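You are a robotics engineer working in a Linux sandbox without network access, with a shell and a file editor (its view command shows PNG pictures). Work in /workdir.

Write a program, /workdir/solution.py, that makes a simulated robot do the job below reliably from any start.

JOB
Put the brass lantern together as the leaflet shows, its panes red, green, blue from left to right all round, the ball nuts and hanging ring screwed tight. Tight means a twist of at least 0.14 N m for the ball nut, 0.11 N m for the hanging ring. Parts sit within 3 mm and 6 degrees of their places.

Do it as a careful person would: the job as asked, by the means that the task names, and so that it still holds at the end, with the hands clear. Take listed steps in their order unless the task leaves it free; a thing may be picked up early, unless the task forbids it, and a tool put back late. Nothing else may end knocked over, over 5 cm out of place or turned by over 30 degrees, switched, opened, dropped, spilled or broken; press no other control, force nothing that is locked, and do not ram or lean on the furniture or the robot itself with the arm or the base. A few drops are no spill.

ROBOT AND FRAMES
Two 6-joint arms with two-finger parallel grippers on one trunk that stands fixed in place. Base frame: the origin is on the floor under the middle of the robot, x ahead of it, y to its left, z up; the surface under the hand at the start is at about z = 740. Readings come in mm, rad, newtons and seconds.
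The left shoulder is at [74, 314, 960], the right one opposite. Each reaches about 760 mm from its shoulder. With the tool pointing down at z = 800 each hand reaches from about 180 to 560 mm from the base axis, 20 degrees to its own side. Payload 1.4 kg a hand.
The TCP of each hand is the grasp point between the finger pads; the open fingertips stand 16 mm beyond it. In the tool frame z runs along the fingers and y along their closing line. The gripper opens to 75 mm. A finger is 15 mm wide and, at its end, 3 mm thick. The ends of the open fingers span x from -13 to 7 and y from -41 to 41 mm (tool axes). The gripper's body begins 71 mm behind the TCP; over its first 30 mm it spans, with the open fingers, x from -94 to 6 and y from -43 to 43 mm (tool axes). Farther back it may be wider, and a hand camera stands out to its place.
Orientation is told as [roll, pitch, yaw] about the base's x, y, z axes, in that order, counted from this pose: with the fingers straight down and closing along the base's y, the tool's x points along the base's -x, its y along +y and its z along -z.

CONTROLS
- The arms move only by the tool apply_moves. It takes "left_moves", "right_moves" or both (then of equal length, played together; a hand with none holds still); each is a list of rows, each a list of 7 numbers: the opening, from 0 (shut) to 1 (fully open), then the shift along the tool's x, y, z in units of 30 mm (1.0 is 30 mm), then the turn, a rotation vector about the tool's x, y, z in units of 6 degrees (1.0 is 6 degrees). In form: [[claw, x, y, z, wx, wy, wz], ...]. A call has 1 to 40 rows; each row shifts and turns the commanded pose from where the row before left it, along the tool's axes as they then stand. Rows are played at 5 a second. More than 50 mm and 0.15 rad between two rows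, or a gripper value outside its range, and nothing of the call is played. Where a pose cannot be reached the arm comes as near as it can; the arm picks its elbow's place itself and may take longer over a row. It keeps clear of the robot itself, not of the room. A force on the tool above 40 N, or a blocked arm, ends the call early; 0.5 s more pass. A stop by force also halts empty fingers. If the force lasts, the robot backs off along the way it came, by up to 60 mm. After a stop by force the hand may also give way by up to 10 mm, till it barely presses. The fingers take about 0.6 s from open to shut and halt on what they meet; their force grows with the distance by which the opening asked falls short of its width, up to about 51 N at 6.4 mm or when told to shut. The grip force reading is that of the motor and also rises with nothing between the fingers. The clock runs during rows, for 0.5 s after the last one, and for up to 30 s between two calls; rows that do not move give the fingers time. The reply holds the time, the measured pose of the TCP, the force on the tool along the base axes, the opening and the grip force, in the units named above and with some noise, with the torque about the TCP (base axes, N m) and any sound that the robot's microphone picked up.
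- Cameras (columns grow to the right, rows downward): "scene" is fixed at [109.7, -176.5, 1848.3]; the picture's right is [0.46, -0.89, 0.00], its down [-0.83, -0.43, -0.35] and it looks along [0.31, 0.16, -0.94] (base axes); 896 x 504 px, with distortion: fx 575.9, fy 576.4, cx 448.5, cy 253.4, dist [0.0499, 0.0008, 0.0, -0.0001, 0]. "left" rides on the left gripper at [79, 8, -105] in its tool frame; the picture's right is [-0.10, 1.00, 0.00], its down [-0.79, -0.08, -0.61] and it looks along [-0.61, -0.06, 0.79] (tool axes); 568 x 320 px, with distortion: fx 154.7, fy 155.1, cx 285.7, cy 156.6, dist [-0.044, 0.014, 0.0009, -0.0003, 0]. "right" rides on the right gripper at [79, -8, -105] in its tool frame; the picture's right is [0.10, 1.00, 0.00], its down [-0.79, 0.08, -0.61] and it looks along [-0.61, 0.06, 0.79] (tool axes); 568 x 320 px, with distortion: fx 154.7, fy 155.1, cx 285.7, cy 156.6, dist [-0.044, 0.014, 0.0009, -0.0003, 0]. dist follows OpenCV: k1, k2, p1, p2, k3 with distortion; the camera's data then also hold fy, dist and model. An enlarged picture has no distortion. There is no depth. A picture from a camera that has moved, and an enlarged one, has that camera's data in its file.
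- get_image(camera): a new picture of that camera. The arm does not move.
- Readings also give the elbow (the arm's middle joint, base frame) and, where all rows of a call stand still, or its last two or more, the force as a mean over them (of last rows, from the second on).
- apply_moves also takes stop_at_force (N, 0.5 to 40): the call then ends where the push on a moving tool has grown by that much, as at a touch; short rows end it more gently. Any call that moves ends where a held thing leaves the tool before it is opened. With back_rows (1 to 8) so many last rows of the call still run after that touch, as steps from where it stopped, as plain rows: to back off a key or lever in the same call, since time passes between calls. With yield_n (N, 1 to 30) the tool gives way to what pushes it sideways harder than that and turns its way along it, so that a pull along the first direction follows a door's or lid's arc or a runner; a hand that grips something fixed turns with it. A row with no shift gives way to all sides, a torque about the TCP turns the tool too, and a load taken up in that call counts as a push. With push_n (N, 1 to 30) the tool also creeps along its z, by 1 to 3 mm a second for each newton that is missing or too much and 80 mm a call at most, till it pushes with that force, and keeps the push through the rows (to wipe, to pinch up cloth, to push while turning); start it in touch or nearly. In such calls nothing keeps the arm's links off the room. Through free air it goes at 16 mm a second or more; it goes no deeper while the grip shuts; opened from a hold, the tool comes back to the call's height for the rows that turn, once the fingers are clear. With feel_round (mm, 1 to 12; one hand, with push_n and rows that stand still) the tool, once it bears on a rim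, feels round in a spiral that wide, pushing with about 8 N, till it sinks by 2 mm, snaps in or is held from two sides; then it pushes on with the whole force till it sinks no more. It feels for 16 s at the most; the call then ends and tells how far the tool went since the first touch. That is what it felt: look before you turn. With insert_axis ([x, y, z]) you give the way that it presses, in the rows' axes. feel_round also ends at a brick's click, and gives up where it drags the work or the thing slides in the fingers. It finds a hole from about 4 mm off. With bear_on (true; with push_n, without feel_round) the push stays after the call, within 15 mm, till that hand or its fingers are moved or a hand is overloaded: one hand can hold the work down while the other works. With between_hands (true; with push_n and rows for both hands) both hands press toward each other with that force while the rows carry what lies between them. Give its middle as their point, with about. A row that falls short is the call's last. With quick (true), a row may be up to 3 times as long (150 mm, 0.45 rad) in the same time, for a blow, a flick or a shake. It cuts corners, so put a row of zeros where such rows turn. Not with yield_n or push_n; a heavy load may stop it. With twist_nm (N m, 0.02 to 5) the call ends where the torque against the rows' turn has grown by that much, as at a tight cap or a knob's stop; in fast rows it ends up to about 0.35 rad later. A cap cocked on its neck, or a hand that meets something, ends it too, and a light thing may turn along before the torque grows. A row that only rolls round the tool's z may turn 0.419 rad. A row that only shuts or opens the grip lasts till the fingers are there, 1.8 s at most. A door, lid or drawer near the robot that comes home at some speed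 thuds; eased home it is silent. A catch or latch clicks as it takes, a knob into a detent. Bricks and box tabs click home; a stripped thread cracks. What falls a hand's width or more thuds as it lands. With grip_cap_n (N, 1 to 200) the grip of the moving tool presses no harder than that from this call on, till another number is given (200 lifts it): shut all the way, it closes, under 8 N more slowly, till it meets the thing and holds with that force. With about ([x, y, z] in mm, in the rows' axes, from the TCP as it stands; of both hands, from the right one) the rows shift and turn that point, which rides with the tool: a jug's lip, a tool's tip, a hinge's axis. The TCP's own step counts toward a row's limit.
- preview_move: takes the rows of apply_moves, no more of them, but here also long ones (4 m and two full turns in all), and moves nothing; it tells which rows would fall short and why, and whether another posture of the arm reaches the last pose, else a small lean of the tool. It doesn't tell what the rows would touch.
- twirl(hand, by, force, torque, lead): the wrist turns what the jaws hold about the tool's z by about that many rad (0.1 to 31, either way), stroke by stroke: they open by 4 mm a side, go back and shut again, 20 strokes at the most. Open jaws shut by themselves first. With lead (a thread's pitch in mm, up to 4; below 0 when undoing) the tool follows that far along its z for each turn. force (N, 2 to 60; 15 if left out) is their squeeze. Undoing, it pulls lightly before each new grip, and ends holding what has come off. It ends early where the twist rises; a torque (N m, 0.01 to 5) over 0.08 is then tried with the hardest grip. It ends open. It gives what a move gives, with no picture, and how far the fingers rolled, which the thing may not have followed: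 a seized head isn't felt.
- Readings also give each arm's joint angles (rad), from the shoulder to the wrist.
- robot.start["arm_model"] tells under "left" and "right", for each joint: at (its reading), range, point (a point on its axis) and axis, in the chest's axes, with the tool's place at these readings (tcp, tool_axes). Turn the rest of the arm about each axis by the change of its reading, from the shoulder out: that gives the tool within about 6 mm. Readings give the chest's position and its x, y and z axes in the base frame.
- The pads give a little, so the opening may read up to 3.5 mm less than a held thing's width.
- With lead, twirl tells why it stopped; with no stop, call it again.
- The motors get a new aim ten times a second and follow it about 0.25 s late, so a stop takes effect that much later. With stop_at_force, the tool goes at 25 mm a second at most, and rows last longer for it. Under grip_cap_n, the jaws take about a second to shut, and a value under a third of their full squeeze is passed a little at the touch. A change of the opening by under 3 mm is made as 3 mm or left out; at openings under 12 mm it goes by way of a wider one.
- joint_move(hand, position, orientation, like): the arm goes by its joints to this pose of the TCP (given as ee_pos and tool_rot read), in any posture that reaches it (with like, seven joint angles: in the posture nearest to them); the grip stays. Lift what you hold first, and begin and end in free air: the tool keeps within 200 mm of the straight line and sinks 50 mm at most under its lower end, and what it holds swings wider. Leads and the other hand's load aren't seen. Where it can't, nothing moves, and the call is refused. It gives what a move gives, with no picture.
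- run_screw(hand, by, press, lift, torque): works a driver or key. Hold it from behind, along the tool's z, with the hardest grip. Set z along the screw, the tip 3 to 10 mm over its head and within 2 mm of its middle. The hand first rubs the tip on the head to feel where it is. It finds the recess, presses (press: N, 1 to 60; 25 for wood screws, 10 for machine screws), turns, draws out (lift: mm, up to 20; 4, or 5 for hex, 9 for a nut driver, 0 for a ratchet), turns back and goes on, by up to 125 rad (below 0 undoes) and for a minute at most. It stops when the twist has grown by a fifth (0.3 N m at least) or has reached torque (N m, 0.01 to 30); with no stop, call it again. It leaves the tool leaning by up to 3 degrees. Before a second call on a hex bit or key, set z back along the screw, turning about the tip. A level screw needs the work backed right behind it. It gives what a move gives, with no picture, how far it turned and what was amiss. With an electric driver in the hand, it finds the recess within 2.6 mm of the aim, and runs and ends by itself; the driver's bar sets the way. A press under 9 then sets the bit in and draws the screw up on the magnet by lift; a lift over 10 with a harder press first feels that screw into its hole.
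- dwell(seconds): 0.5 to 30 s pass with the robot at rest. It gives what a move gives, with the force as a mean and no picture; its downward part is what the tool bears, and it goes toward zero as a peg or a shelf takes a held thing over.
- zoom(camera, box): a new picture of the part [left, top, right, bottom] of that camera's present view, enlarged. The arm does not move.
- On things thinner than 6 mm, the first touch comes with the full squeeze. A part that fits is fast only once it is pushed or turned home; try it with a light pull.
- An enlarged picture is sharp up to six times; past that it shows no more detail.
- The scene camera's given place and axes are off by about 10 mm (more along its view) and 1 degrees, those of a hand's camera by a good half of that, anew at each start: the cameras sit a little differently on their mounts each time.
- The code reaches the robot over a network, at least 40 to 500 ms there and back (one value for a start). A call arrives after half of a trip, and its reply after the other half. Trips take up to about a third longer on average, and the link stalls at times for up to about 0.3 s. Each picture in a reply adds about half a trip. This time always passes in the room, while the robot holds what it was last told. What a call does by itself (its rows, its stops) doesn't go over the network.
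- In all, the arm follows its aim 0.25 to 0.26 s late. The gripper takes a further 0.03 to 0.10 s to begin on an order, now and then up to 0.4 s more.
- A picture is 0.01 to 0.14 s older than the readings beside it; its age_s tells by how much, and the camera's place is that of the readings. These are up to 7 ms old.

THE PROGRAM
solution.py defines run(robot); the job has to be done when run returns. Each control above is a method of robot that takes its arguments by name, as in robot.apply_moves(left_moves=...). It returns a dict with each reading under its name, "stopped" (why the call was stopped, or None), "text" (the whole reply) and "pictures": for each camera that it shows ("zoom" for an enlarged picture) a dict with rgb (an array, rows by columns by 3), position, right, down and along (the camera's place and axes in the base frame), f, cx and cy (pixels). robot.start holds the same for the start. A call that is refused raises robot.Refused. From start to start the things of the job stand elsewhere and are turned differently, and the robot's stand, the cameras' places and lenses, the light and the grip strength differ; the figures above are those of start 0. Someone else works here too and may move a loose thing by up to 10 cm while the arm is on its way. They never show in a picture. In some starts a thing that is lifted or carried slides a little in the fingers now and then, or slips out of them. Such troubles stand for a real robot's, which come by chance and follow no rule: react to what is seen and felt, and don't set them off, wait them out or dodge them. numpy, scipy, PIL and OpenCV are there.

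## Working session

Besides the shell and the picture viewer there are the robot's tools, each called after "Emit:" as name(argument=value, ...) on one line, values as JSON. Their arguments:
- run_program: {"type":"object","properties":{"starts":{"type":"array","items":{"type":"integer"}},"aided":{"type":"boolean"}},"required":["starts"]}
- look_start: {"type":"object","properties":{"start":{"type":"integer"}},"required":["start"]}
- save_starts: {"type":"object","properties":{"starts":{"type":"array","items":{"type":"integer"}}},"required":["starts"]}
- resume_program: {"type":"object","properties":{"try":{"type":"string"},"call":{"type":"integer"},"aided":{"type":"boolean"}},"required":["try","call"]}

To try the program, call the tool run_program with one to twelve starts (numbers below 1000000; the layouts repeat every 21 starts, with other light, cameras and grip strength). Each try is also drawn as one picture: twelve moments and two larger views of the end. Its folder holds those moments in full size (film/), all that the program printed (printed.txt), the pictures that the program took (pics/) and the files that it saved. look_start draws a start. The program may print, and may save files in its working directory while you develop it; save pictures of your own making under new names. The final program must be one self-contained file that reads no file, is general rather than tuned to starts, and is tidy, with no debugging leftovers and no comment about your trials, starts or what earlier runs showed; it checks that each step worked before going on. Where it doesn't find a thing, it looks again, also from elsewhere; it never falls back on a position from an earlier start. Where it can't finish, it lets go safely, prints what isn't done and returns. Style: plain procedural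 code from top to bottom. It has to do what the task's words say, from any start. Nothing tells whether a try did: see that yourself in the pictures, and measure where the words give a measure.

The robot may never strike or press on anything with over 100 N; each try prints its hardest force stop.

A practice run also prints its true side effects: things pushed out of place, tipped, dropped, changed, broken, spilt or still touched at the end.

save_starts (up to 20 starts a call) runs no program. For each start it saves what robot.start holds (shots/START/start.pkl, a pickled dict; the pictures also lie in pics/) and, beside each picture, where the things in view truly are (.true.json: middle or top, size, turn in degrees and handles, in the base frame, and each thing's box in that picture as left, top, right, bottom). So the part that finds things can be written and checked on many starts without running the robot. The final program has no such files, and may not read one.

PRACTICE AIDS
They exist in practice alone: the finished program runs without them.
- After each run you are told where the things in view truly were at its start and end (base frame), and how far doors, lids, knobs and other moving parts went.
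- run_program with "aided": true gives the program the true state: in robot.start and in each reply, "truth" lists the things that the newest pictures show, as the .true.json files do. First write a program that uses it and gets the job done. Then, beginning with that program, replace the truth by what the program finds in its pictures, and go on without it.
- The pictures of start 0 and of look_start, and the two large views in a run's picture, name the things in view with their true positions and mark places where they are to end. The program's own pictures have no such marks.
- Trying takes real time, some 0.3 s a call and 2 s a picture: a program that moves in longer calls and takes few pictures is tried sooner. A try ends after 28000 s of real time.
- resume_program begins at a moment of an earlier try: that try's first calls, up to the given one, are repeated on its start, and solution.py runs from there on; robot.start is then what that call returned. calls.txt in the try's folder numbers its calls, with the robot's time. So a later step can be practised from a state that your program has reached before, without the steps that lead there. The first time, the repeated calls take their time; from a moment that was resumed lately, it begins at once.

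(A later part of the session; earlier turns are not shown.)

View /tmp/a.png

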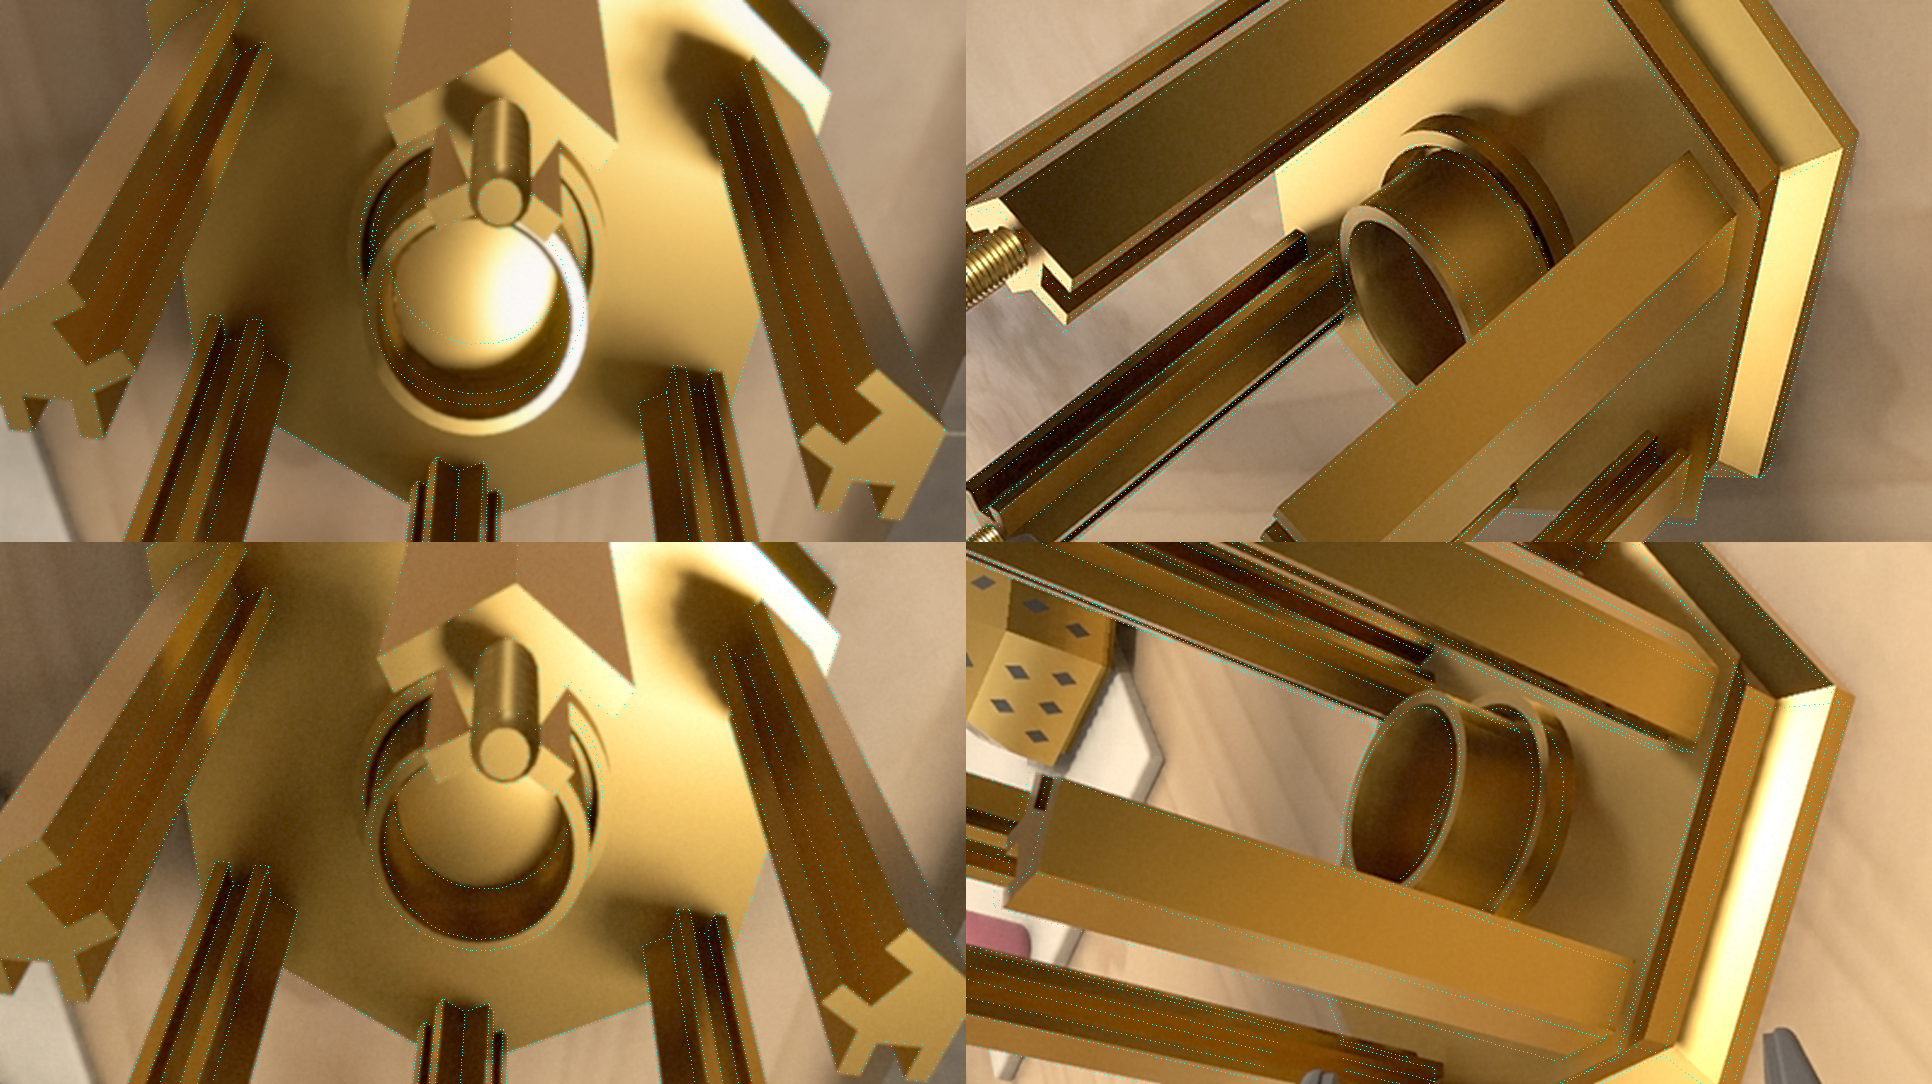

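```bash
cd /workdir/dev; wc -l src/*.py; cat src/80_build.py
```

```text
   95 src/10_geometry.py
  148 src/20_models.py
  159 src/30_arm.py
  134 src/40_plan.py
  300 src/50_vision.py
  344 src/60_find.py
  411 src/70_grip.py
  224 src/80_build.py
  132 src/90_main.py
 1947 total
# ---------------------------------------------------------------- setting the parts in

# How far over its seat a part first meets what guides it, how far down it then goes,
# and how far from its axis the guiding happens.
ENTRY = {'cup': (6, 0, 0), 'candle': (21, 0, 0), 'pane': (112, 0, 26), 'crown': (17, 0, 63),
         'dome': (8, 0, 40), 'nut': (9, 6, 0), 'ring': (9, 4.5, 0)}


def watch(hand, target, face=None, unlike=()):
    """Brings this hand's camera to where it sees the target from the side, clear of where the other hand will go."""
    worker = tool_pose(other(hand))
    side = unit((shoulder(hand)[:3, 3] - target) * (1, 1, 0)) + 0.45 * Z
    swept = [drum(108, -200, -40, shift(z=-drop) @ worker) for drop in (0, 120)]
    return any(take_viewpoint(hand, target, distance, side, spread, unlike, 15, keep_off=swept, face=face)
               for distance, spread in ((240, 0.3 if face is None else 0.5), (330, 0.6)))


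def part_body(hand, part, pose, slack, turn):
    """The part to fit. A held pane can only slide and turn in the plane of the pads."""
    if part['kind'] == 'pane' and arms[hand]['part'] is part:
        slacks, turns = np.array([slack, 0.3, slack]), np.array([0.2 * DEG, turn, 0.3 * DEG])
        return body(MODELS['pane'], pose, tool_pose(hand), slacks, turns)
    return loose_body(part['kind'], pose, slack, turn)


def measure(hand, part, pose, target, turn=3 * DEG):
    """What is built so far and the part, fitted to what both cameras show round the target."""
    kind, frame = part['kind'], job['frame']
    views = [snap(eye, target, max(SIZE[kind] + 20, 50)) for eye in (hand, other(hand))]
    model = moved(MODELS['dome'], parts_of('dome')[0]['seat']) if kind == 'ring' else lantern()
    base = body(model, frame['pose'], at(target), 2.0, (2.0 if kind == 'ring' else 0.5) * DEG)
    found = part_body(hand, part, pose, 3.0, turn)
    fit(views, [base, found], (8, 6, 4, 3, 2, 1.4, 1, 1), [0.01, 1.5])
    if found['scores'][1] < 0.45 < base['score'] and (kind != 'pane' or arms[hand]['part'] is part):
        rival = search_near(hand, views, part, pose, base)
        found = rival if rival['score'] > found['score'] + 0.06 else found
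    if kind != 'ring' and base['score'] > 0.5:
        frame['pose'] = on_table(*base['pose'][:2, 3], heading_of(base['pose'][:3, 0]))
    return base, found


def search_near(hand, views, part, pose, base):
    """The part's fit when it has slid or turned too far for its edges to be caught directly."""
    kind, rivals = part['kind'], []
    pivot, axis = (pose, Z) if kind == 'ring' else (tool_pose(hand), Y)
    for angle in np.array([0, -10, 10, -20, 20]) * DEG:
        turned = pivot @ spin(axis, angle) @ inv(pivot) @ pose
        nudge = shift_to_edges(views[1], MODELS[kind], turned, 14)
        if kind == 'pane':
            nudge -= turned[:3, 1] * (turned[:3, 1] @ nudge)
        rivals.append(part_body(hand, part, at(nudge) @ turned, 5.0, 5 * DEG))
        fit(views, [dict(base), rivals[-1]], (6, 4, 3, 2, 1.4, 1), [0.01, 1.5])
    return max(rivals, key=lambda rival: rival['score'])


def steer(hand, part, seat, heights):
    """Brings the held part down through the heights. Gives the seat's pose as this arm sees it, or None."""
    kind, heights, tries = part['kind'], list(heights), 0
    place = job['frame']['pose'] @ seat
    while tries < 6:
        target = (place @ shift(z=heights[0] + (20 if kind == 'pane' else 0)))[:3, 3]
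        base, found = measure(hand, part, held_pose(hand), target)
        if not holds(hand, part) or min(base['score'], found['scores'][1]) < 0.38:
            return None
        if kind == 'cup':
            found['pose'][:3, :3] = held_pose(hand)[:3, :3]
        if kind != 'cup' or found['scores'][0] > 0.42:
            part['grip'] = inv(found['pose']) @ tool_pose(hand)
        place, tries = base['pose'] @ seat, tries + 1
        error = untwist(inv(base['pose'] @ hover(kind, seat, heights[0])) @ held_pose(hand))
        miss = np.hypot(norm(error[:2]), ENTRY[kind][2] * error[5]) + 12 * norm(error[3:5])
        if len(heights) == 1 and abs(error[2]) < 2.5 and miss < 0.65 + 0.25 * tries:
            return place
        if len(heights) > 1 and miss < 3:
            heights, tries = heights[1:], 0
        gain = np.clip(1.2 - 0.2 * tries, 0.6, 1)
        goal = between(held_pose(hand), base['pose'] @ hover(kind, seat, heights[0]), [gain])[0]
        take_up_slack(hand)
        glide(hand, goal @ part['grip'], pace=0.2)
    return place if len(heights) == 1 and miss < 3.5 else None


def height_over(hand, place):
    return (inv(place) @ held_pose(hand))[2, 3]


def enter(hand, part, place):
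    """Dabs the part onto its place, each time a little elsewhere, until it goes in."""
    entry, end, _ = ENTRY[part['kind']]
    take_up_slack(hand)
    top, down, drift = goal_pose(hand), shift(z=entry - 8 - height_over(hand, place)), np.zeros(3)
    for attempt in range(7):
        offset = 0.6 * attempt ** 0.5 * spin(Z, 2.4 * attempt)[:3, 0]
        aside = at(offset - drift) @ top
        glide(hand, *[aside, aside][:2 * attempt], down @ aside, pace=0.1)
        if height_over(hand, place) < max(entry - 3.5, end + 1):
            return True
        drift += np.clip((held_pose(hand) - place)[:3, 3] - offset, -1.5, 1.5) * (1, 1, 0) / (attempt + 1.5)
    glide(hand, top)
    return False


def lower(hand, part, place):
    """Lowers a part that has entered, a little at a time. Tells whether it is far enough down to be let go."""
    end = ENTRY[part['kind']][1]
    for _ in range(8):
        height = height_over(hand, place)
        if height < end + 3:
            return True
        step = min(height - end + 1, 40 if height > 45 else 25)
        take_up_slack(hand)
        glide(hand, shift(z=-step) @ goal_pose(hand), pace=0.17)
        if height - height_over(hand, place) < step - 3:
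            if height_over(hand, place) < end + (20 if part['kind'] == 'pane' else 5):
                return True
            glide(hand, shift(z=step - height + height_over(hand, place)) @ goal_pose(hand))
    return False


def rise_to(hand, place, height):
    glide(hand, shift(z=height - height_over(hand, place)) @ goal_pose(hand), pace=0.2)


def bring_over(hand, part, seat):
    """Carries the held part to just above the frame. Gives the best way round for it, or None."""
    kind, seats = part['kind'], seats_like(part['kind'], seat)
    costs = seat_costs(hand, part, seats, part['grip'][None])[0]
    if costs.min() == np.inf:
        costs = seat_costs(hand, part, seats, part['grip'][None], -12)[0]
    seat = seats[varied(part, costs).argmin()]
    over = job['frame']['pose'] @ hover(kind, seat, STAGES[kind][0])
    park(other(hand))
    if costs.min() == np.inf or not travel(hand, shift(z=4) @ over @ part['grip']):
        return None
    take_up_slack(hand)
    glide(hand, over @ part['grip'], pace=0.15)
    target = over[:3, 3] - Z * STAGES[kind][0] / 4
    return seat if watch(other(hand), target, over[:3, 1] if kind == 'pane' else None) else None


def check_seat(hand, part, seat):
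    """Looks at a part that was let go, if need be from two places. Gives how far it is off its seat, or None."""
    pose, error = job['frame']['pose'] @ seat, None
    middle = (pose @ shift(z=HEIGHT[part['kind']] / 2))[:3, 3]
    for look in range(2):
        if look:
            watch(other(hand), middle, unlike=[arms[other(hand)]['goal']])
        base, found = measure(hand, part, pose, middle, 1 * DEG)
        part['pose'] = found['pose']
        if found['score'] > 0.35:
            error = untwist(inv(base['pose'] @ seat) @ found['pose'])
            if (abs(error[:3]) < (7, 4, 3)).all() and norm(error[3:5]) < 5 * DEG:
                part['seat'] = seat
                break
    return error


def release(hand, part, seat, place, tight):
    """Lets go of the part and checks it. Takes it again if it lies just beside its seat."""
    kind, tool, believed = part['kind'], goal_pose(hand), held_pose(hand)
    if kind == 'ring':
        seat = seat @ spin(Z, yaw_over(hand, place))
    opening = part['width'] + {'cup': 6, 'ring': 75}.get(kind, 12)
    let_go(hand, opening, Z * {'cup': 110, 'candle': 85, 'ring': 8}.get(kind, 35))
    if tight:
        part['seat'] = seat
        return True
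    error = check_seat(hand, part, seat)
    if 'seat' in part:
        return True
    if error is not None and kind not in TIGHT and norm(error[:2]) < 10 and norm(error[3:5]) < 12 * DEG:
        tool = at((part['pose'] - believed)[:3, 3]) @ tool
        glide(hand, shift(z=20) @ tool, tool, pace=0.2)
        if not shut_on(hand, part):
            let_go(hand, opening, Z * 60)
    return False


def set_in(hand, part, seat):
    """Sets the held part in. Tells whether it sits; if not, the hand may still hold it."""
    kind, heights = part['kind'], STAGES[part['kind']]
    seat = bring_over(hand, part, seat)
    if seat is None:
        return False
    for _ in range(4):
        place = steer(hand, part, seat, heights)
        if place is None:
            break
        if enter(hand, part, place) and lower(hand, part, place):
            tight = kind in TIGHT and screw(hand, part, seat, place)
            if release(hand, part, seat, place, tight):
                if kind in TIGHT and not tight:
                    raise RuntimeError('the %s is on, but did not get tight' % kind)
                return True
        if not still_holds(hand):
            return False
        heights = STAGES[kind][-2 if kind == 'cup' else -1:]
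        rise_to(hand, place, heights[0])
    if still_holds(hand):
        rise_to(hand, job['frame']['pose'] @ seat, STAGES[kind][0] + 4)
    return False


def install(part, seat):
    """Picks the part and sets it in, as often as it takes."""
    hand = 'left' if part['kind'] in ('pane', 'nut', 'ring') else 'right'
    for _ in range(8):
        park(other(hand))
        locate(hand, part)
        if part['kind'] == 'pane' and lies(part['pose']):
            pick_flat(part, seat)
        elif pick_for(hand, part, seat) is None:
            stand_up(hand, part)
        for attempt in range(3):
            if still_holds(hand) and holds(hand, part):
                if attempt:
                    follow_frame(other(hand), 2)
                if set_in(hand, part, seat):
                    return
                part['tries'] = part.get('tries', 0) + 1
        set_aside(hand)
    raise RuntimeError('the %s could not be set in' % part['kind'])
```

```bash
cd /workdir/dev; cat src/90_main.py; cat log.py; cat mk.sh; cat odd.sh; cat e10.py; cat e17.py
```

```text
# ---------------------------------------------------------------- screwing

# The twist to give, well over what counts as tight, and what the wrist's own friction adds to its reading.
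TIGHT = {'nut': 0.25, 'ring': 0.21}
WRIST_DRAG = 0.06


def sweep(hand, place):
    """The yaw about the place's axis at which a stroke can begin, and how far the hand can turn from there."""
    yaws = around(120)
    q = joints_for(hand, place @ screw_grip(yaws, 4))
    order = np.argsort(-SIDE[hand] * q[:, 5])
    run = max(np.split(order, np.flatnonzero(leeway(q[order]) < 0.01)), key=len)[1:]
    return yaws[run[0]], (len(run) - 1) * yaws[1]


def yaw_over(hand, place, near=0.0):
    return near + heading_of((inv(place @ spin(Z, near)) @ tool_pose(hand) @ DOWN)[:3, 0])


def roll(hand, place, start, end, height, **options):
    """Turns the hand about the place's axis from one yaw to the other."""
    count = int(abs(end - start) / 0.33) + 2
    speeds = np.minimum(np.minimum(np.arange(count) + 1, count - np.arange(count)) / 2, 1)
    yaws = start + (end - start) * np.cumsum(speeds) / speeds.sum()
    return play(hand, list(joints_for(hand, place @ screw_grip(yaws, height))), quick=True, **options)


def twist_felt(hand):
    return job['readings'][hand + '_moment'][2] - WRIST_DRAG


def tighten(hand, kind, place, yaw, last):
    """Turns on in small steps with a hard grip. Gives the greatest twist felt."""
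    set_fingers(hand, 0, grip_cap_n=60)
    felt = 0.0
    for step, end in enumerate(np.arange(yaw - 0.05, last, -0.05)[:14]):
        roll(hand, place, end + 0.05, end, -0.5)
        felt = max(felt, twist_felt(hand))
        if felt > TIGHT[kind] or (step > 5 and felt < 0.07):
            break
    return felt


def screw(hand, part, seat, place):
    """Screws the part down stroke by stroke, and tightens it. Tells whether it is tight."""
    kind, height = part['kind'], ENTRY[part['kind']][1]
    first, span = sweep(hand, place)
    stride = min(span - 0.5, PI) if kind == 'ring' else span - 0.4
    set_fingers(hand, 0, grip_cap_n=30)
    for stroke in range(24):
        start = yaw_over(hand, place, first - span / 2)
        free = start < first - stride or roll(hand, place, start, first - stride, height - 1.5, twist_nm=0.1)
        yaw = yaw_over(hand, place, first - span / 2)
        height = max(height - (start - yaw) / (2 * PI), 0)
        if height < 1.5 and (not free or twist_felt(hand) > 0.08):
            if tighten(hand, kind, place, yaw, first - span) > 0.8 * TIGHT[kind]:
                return True
            yaw = yaw_over(hand, place, first - span / 2)
        set_fingers(hand, 54 if kind == 'ring' else 31)
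        again = first if kind == 'nut' else yaw + PI if yaw + PI < first + 0.2 else yaw
        roll(hand, place, yaw, min(again, first), height)
        if stroke % 4 == 0 or height < 1:
            pose = place @ shift(z=height) @ spin(Z, again)
            base, found = measure(hand, part, pose, pose[:3, 3])
            offset = (inv(base['pose'] @ seat) @ found['pose'])[:3, 3]
            if min(base['score'], found['score']) > 0.3 and norm(offset[:2]) < 3:
                place, height = base['pose'] @ seat, max(offset[2], 0)
            settle(hand, place @ screw_grip(min(again, first), height))
        set_fingers(hand, 0, grip_cap_n=30)
        if not holds(hand, part):
            return False
    return False


# ---------------------------------------------------------------- the job

def install_next(kind, seat, colour=None):
    """Sets in the loose part of that kind that is easiest to get at."""
    loose = [part for part in parts_of(kind, colour) if 'seat' not in part]
    part = min(loose, key=lambda part: norm(middle_of(part) - shoulder('left')[:3, 3]))
    install(part, seat)


def get_ready():
    find_frame()
    follow_frame('left', 7)
    park('left')
    if not sight_frame('right', 7):
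        follow_frame('right', 7)
    park('right')
    find_parts([{'kind': kind, 'colour': colour} for kind, colour in PARTS])
    map_room()
    fetch_frame()


def fit_panes():
    """The three panes at the back first, then those in front; seen from outside they run red, green, blue."""
    back = 2 * np.argmax((job['frame']['pose'] @ SIDES[1::2])[:, 0, 0])
    for index, colour in enumerate(('blue', 'red', 'green') * 2):
        install_next('pane', SIDES[(back + index) % 6] @ shift(SLOT, 0, FLOOR) @ spin(Z, PI / 2), colour)


def assemble():
    install_next('cup', shift(z=FLOOR))
    install_next('candle', shift(z=FLOOR + 3))
    fit_panes()
    install_next('crown', shift(z=POST_TOP))
    for stud in STUDS:
        install_next('nut', stud @ shift(z=POST_TOP + 8))
    install_next('dome', shift(z=POST_TOP))
    install_next('ring', within_reach('left', shift(z=POST_TOP + 86)))


def run(robot):
    set_up(robot)
    try:
        get_ready()
        assemble()
        print('The lantern is put together.')
    except (RuntimeError, ValueError, robot.Refused) as trouble:
        left = [kind for kind, _ in PARTS]
        for part in job['parts']:
            if 'seat' in part:
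                left.remove(part['kind'])
        print('Stopped: %s. Not built in: %s.' % (trouble, ', '.join(left) or 'nothing'))
    for hand in SIDE:
        try:
            set_aside(hand)
            park(hand)
        except (RuntimeError, ValueError, robot.Refused) as trouble:
            print('The %s hand could not be cleared: %s.' % (hand, trouble))

# ---- logging wrappers
DEV['fits'] = []; DEV['lag'] = []; DEV['start'] = int(_os2.getcwd().split('start')[-1].split('_')[0]) if 'start' in _os2.getcwd() else -1
def _wrap(name, after):
    f = globals()[name]
    def g(*a, **k):
        r = f(*a, **k)
        try: after(r, *a, **k)
        except Exception as e: print('log error', name, repr(e))
        return r
    globals()[name] = g
def _n(v): return ' '.join('%.1f' % x for x in v)
def _s(v): return '/'.join('%d' % (100 * x) for x in np.ravel(v))
_fit = fit
def fit(views, bodies, *a, **k):
    before = [{x: b[x] for x in ('pose', 'pivot', 'sigma')} for b in bodies]
    _fit(views, bodies, *a, **k)
    kinds = [next((n for n, m in MODELS.items() if m['faces'] is b['model']['faces']), 'lantern') for b in bodies]
    DEV['fits'].append(dict(by=_sy._getframe(1).f_code.co_name, ids=[v['id'] for v in views], kinds=kinds, before=before, after=[b['pose'] for b in bodies],
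        scores=[b['score'] for b in bodies], each=[b['scores'] for b in bodies], seats=[(p['kind'], p['seat']) for p in job['parts'] if 'seat' in p], args=(a, k)))
_wrap('match', lambda r, *a: DEV.update(match=r))
_wrap('measure', lambda r, *a: DEV.setdefault('ms', []).append((DEV['calls'] - 1, r[0], dict(r[1], pose=r[1]['pose'].copy()), DEV['fits'][-1]['by'] == 'search_near')))
_locate = locate
def locate(h, p):
    c = DEV['calls']; b = middle_of(p); _locate(h, p)
    say('located', p['kind'], _n(middle_of(p)), 't%.0f' % (tilt_of(p['pose']) / DEG), 'off %.0f' % norm(middle_of(p) - b), _s(DEV['match']['scores']), 'SEARCHED' if DEV['calls'] - c > 5 else '')
_wrap('grasp', lambda r, h, p, g, w, s=SPARE: say('' if s == SPARE else 'LEAN %.1f' % ((s - SPARE) / 200 / DEG), 'grasp' if r else 'GRASP FAILED', h[0], p['kind'], 'gap %.1f' % gap(h), _s(DEV['fits'][-1]['scores']), 'nudge', _n(DEV['nudge']), 'fit', _n(six(inv(DEV['fits'][-1]['before'][0]['pose']) @ DEV['fits'][-1]['after'][0])), 'p%.0f' % (180 - tilt_of(tool_pose(h)) / DEG)))
_wrap('shift_to_edges', lambda r, *a: DEV.update(nudge=r))
_wrap('put_down', lambda r, h, rest: say('put down', r, show(rest)))
_wrap('pull_frame', lambda r, s: say('pulled', s.round(), show(job['frame']['pose'])))
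def _ms(seat):
    for c, b, f, s in DEV.pop('ms', []): print('    ', c, _n(six(inv(b['pose'] @ seat) @ f['pose'])), '|', _s(b['scores'] + f['scores']), 'WIDE' if s else '')
def _rel(r, h, p, seat, place, *a): say('SEATED' if r else 'NOT SEATED', p['kind']); _ms(seat)
_wrap('release', _rel)
for _m in ('travel', 'take_viewpoint', 'lift', 'set_in', 'sight_frame', 'glide'):
    _wrap(_m, lambda r, *a, _m=_m, **k: r or say('failed:', _m, a[0], 'from', _sy._getframe(2).f_code.co_name))
_steer = steer
def steer(hand, part, seat, heights):
    g = part['grip']; r = _steer(hand, part, seat, heights)
    say('steer', 'grip change', _n(six(g @ inv(part['grip']))), '' if r is not None else 'FAILED'); _ms(seat)
    return r
_install = install
def install(part, seat):
    DEV['n'] += 1; checkpoint('%d%s' % (DEV['n'], part['kind'])); _install(part, seat); save_views()
_height_over = height_over; DEV['hs'] = []
def height_over(hand, place):
    h = _height_over(hand, place); e = six(inv(place) @ held_pose(hand)).round(1)
    if not DEV['hs'] or DEV['hs'][-1][0] != DEV['calls']: DEV['hs'].append((DEV['calls'], '%.1f(%.1f %.1f F%.0f)' % (h, e[0], e[1], job['readings'][hand + '_wrist_force'][2])))
    return h
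def _hs(name):
    def f(r, *a):
        if name == 'lower' or not r: say(name, r, ' '.join(x[1] for x in DEV['hs'])); DEV['hs'].clear()
    return f
_wrap('enter', _hs('enter')); _wrap('lower', _hs('lower'))
_wrap('tighten', lambda r, h, *a: say('tighten %.2f' % r, ' '.join(DEV.pop('tw', []))))
def _sc(r, h, p, seat, place): say('screw', r, ' '.join(DEV.pop('tw', []))); _ms(seat)
_wrap('screw', _sc)
_wrap('roll', lambda r, h, p, a, b, z, **k: b < a and DEV.setdefault('tw', []).append(('%.1f/' % z if z != -0.5 else '') + '%d%s' % (100 * twist_felt(h), '' if r else '!')))
_lead = lead
def lead(h, q, f):
    DEV.setdefault('dr', []).append('F%s W%s' % (f.round().astype(int).tolist(), np.round(job['readings'][h + '_wrist_force']).astype(int).tolist())); return _lead(h, q, f)
_drag = drag
def drag(h, step):
    s = tool_pose(h); _drag(h, step); say('drag', step.round(), 'went', (tool_pose(h) - s)[:3, 3].round(), 'turn', six(inv(s) @ tool_pose(h))[3:].round(), ' '.join(DEV.pop('dr')).replace(' ', '').replace('F', ' F'))
_wrap('hand_over', lambda r, g, p, *s: say('HANDED OVER', g, arms[other(g)]['part'] is p, show(p['pose'])))
_wrap('sight_part', lambda r, h, p, reach, least: (not r or reach != 25 or 'fallen' in p) and say('   sight', p['kind'], reach, r, DEV['match'] and (show(p['pose']), _s(DEV['match']['scores']))))
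#!/bin/bash
# mk.sh LIMIT extra.py : development build
cd /workdir/dev; cat src/*.py tools.py > lib.py
[ -n "$2" ] && (echo LIMIT=$1; cat dog.py lib.py ${@:2}) > ../solution.py; python3 -m py_compile lib.py ../solution.py
#!/bin/bash
# odd.sh RUN : the unusual lines of each try
for d in /workdir/runs/$1_start*; do echo "== $(basename $d)"; grep -n -i -E "fail|NOT SEATED|SEARCHED|   !|   ~|False|Stopped|error|Traceback" $d/printed.txt | grep -v "torque grew" | sed 's/; the commanded pose.*//; s/ r[0-9]* c[0-9]*\]/]/' | cut -c1-${2:-150}; done
_run = run; _get_ready = get_ready
def get_ready():
    _get_ready()
    for h in SIDE: print(h, _n(np.degrees(arms[h]['errors'][:6])), '|', _n(arms[h]['errors'][6:9]), '|', _n(arms[h]['errors'][12:15]))
def run(robot):
    try: _run(robot)
    finally:
        say('end'); save_views(); print(' ' * 2400 + '.')
_lift0 = lift
def lift(hand):
    def st(tag):
        r = job['readings']; say(tag, 'tool', show(tool_pose(hand)), 'goal', show(goal_pose(hand)), 'F', r[hand + '_wrist_force'], 'M', r[hand + '_moment'], 'gap', gap(hand), 'q', read_joints(hand), 'held', show(held_pose(hand)) if arms[hand]['part'] else '')
    st('before')
    r = _lift0(hand); st('after')
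    call('dwell', seconds=1); st('dwell')
    snap(hand, held_pose(hand)[:3, 3], 70)
    cam = job['robot'].get_image(camera='scene')['pictures']['scene']
    C = at(cam['position']); C[:3, :3] = np.c_[cam['right'], cam['down'], cam['along']]
    u = project(lens_of(cam), apply(inv(C), [held_pose(hand)[:3, 3]]))[0]
    job['robot'].zoom(camera='scene', box=[u[0] - 90, max(u[1] - 50, 0), u[0] + 90, max(u[1] - 50, 0) + 100])
    if take_viewpoint('right', held_pose(hand)[:3, 3], 250, (-0.5, -0.8, 0.4)): snap('right', held_pose(hand)[:3, 3], 90)
    return r
def run(robot):
    restore('/workdir/runs/027_start115/cp_6pane.pkl', robot)
    try:
        back = 2 * np.argmax((job['frame']['pose'] @ SIDES[1::2])[:, 0, 0])
        install_next('pane', SIDES[(back + 3) % 6] @ shift(SLOT, 0, FLOOR) @ spin(Z, PI / 2), 'blue')
    finally:
        say('end'); save_views()
```

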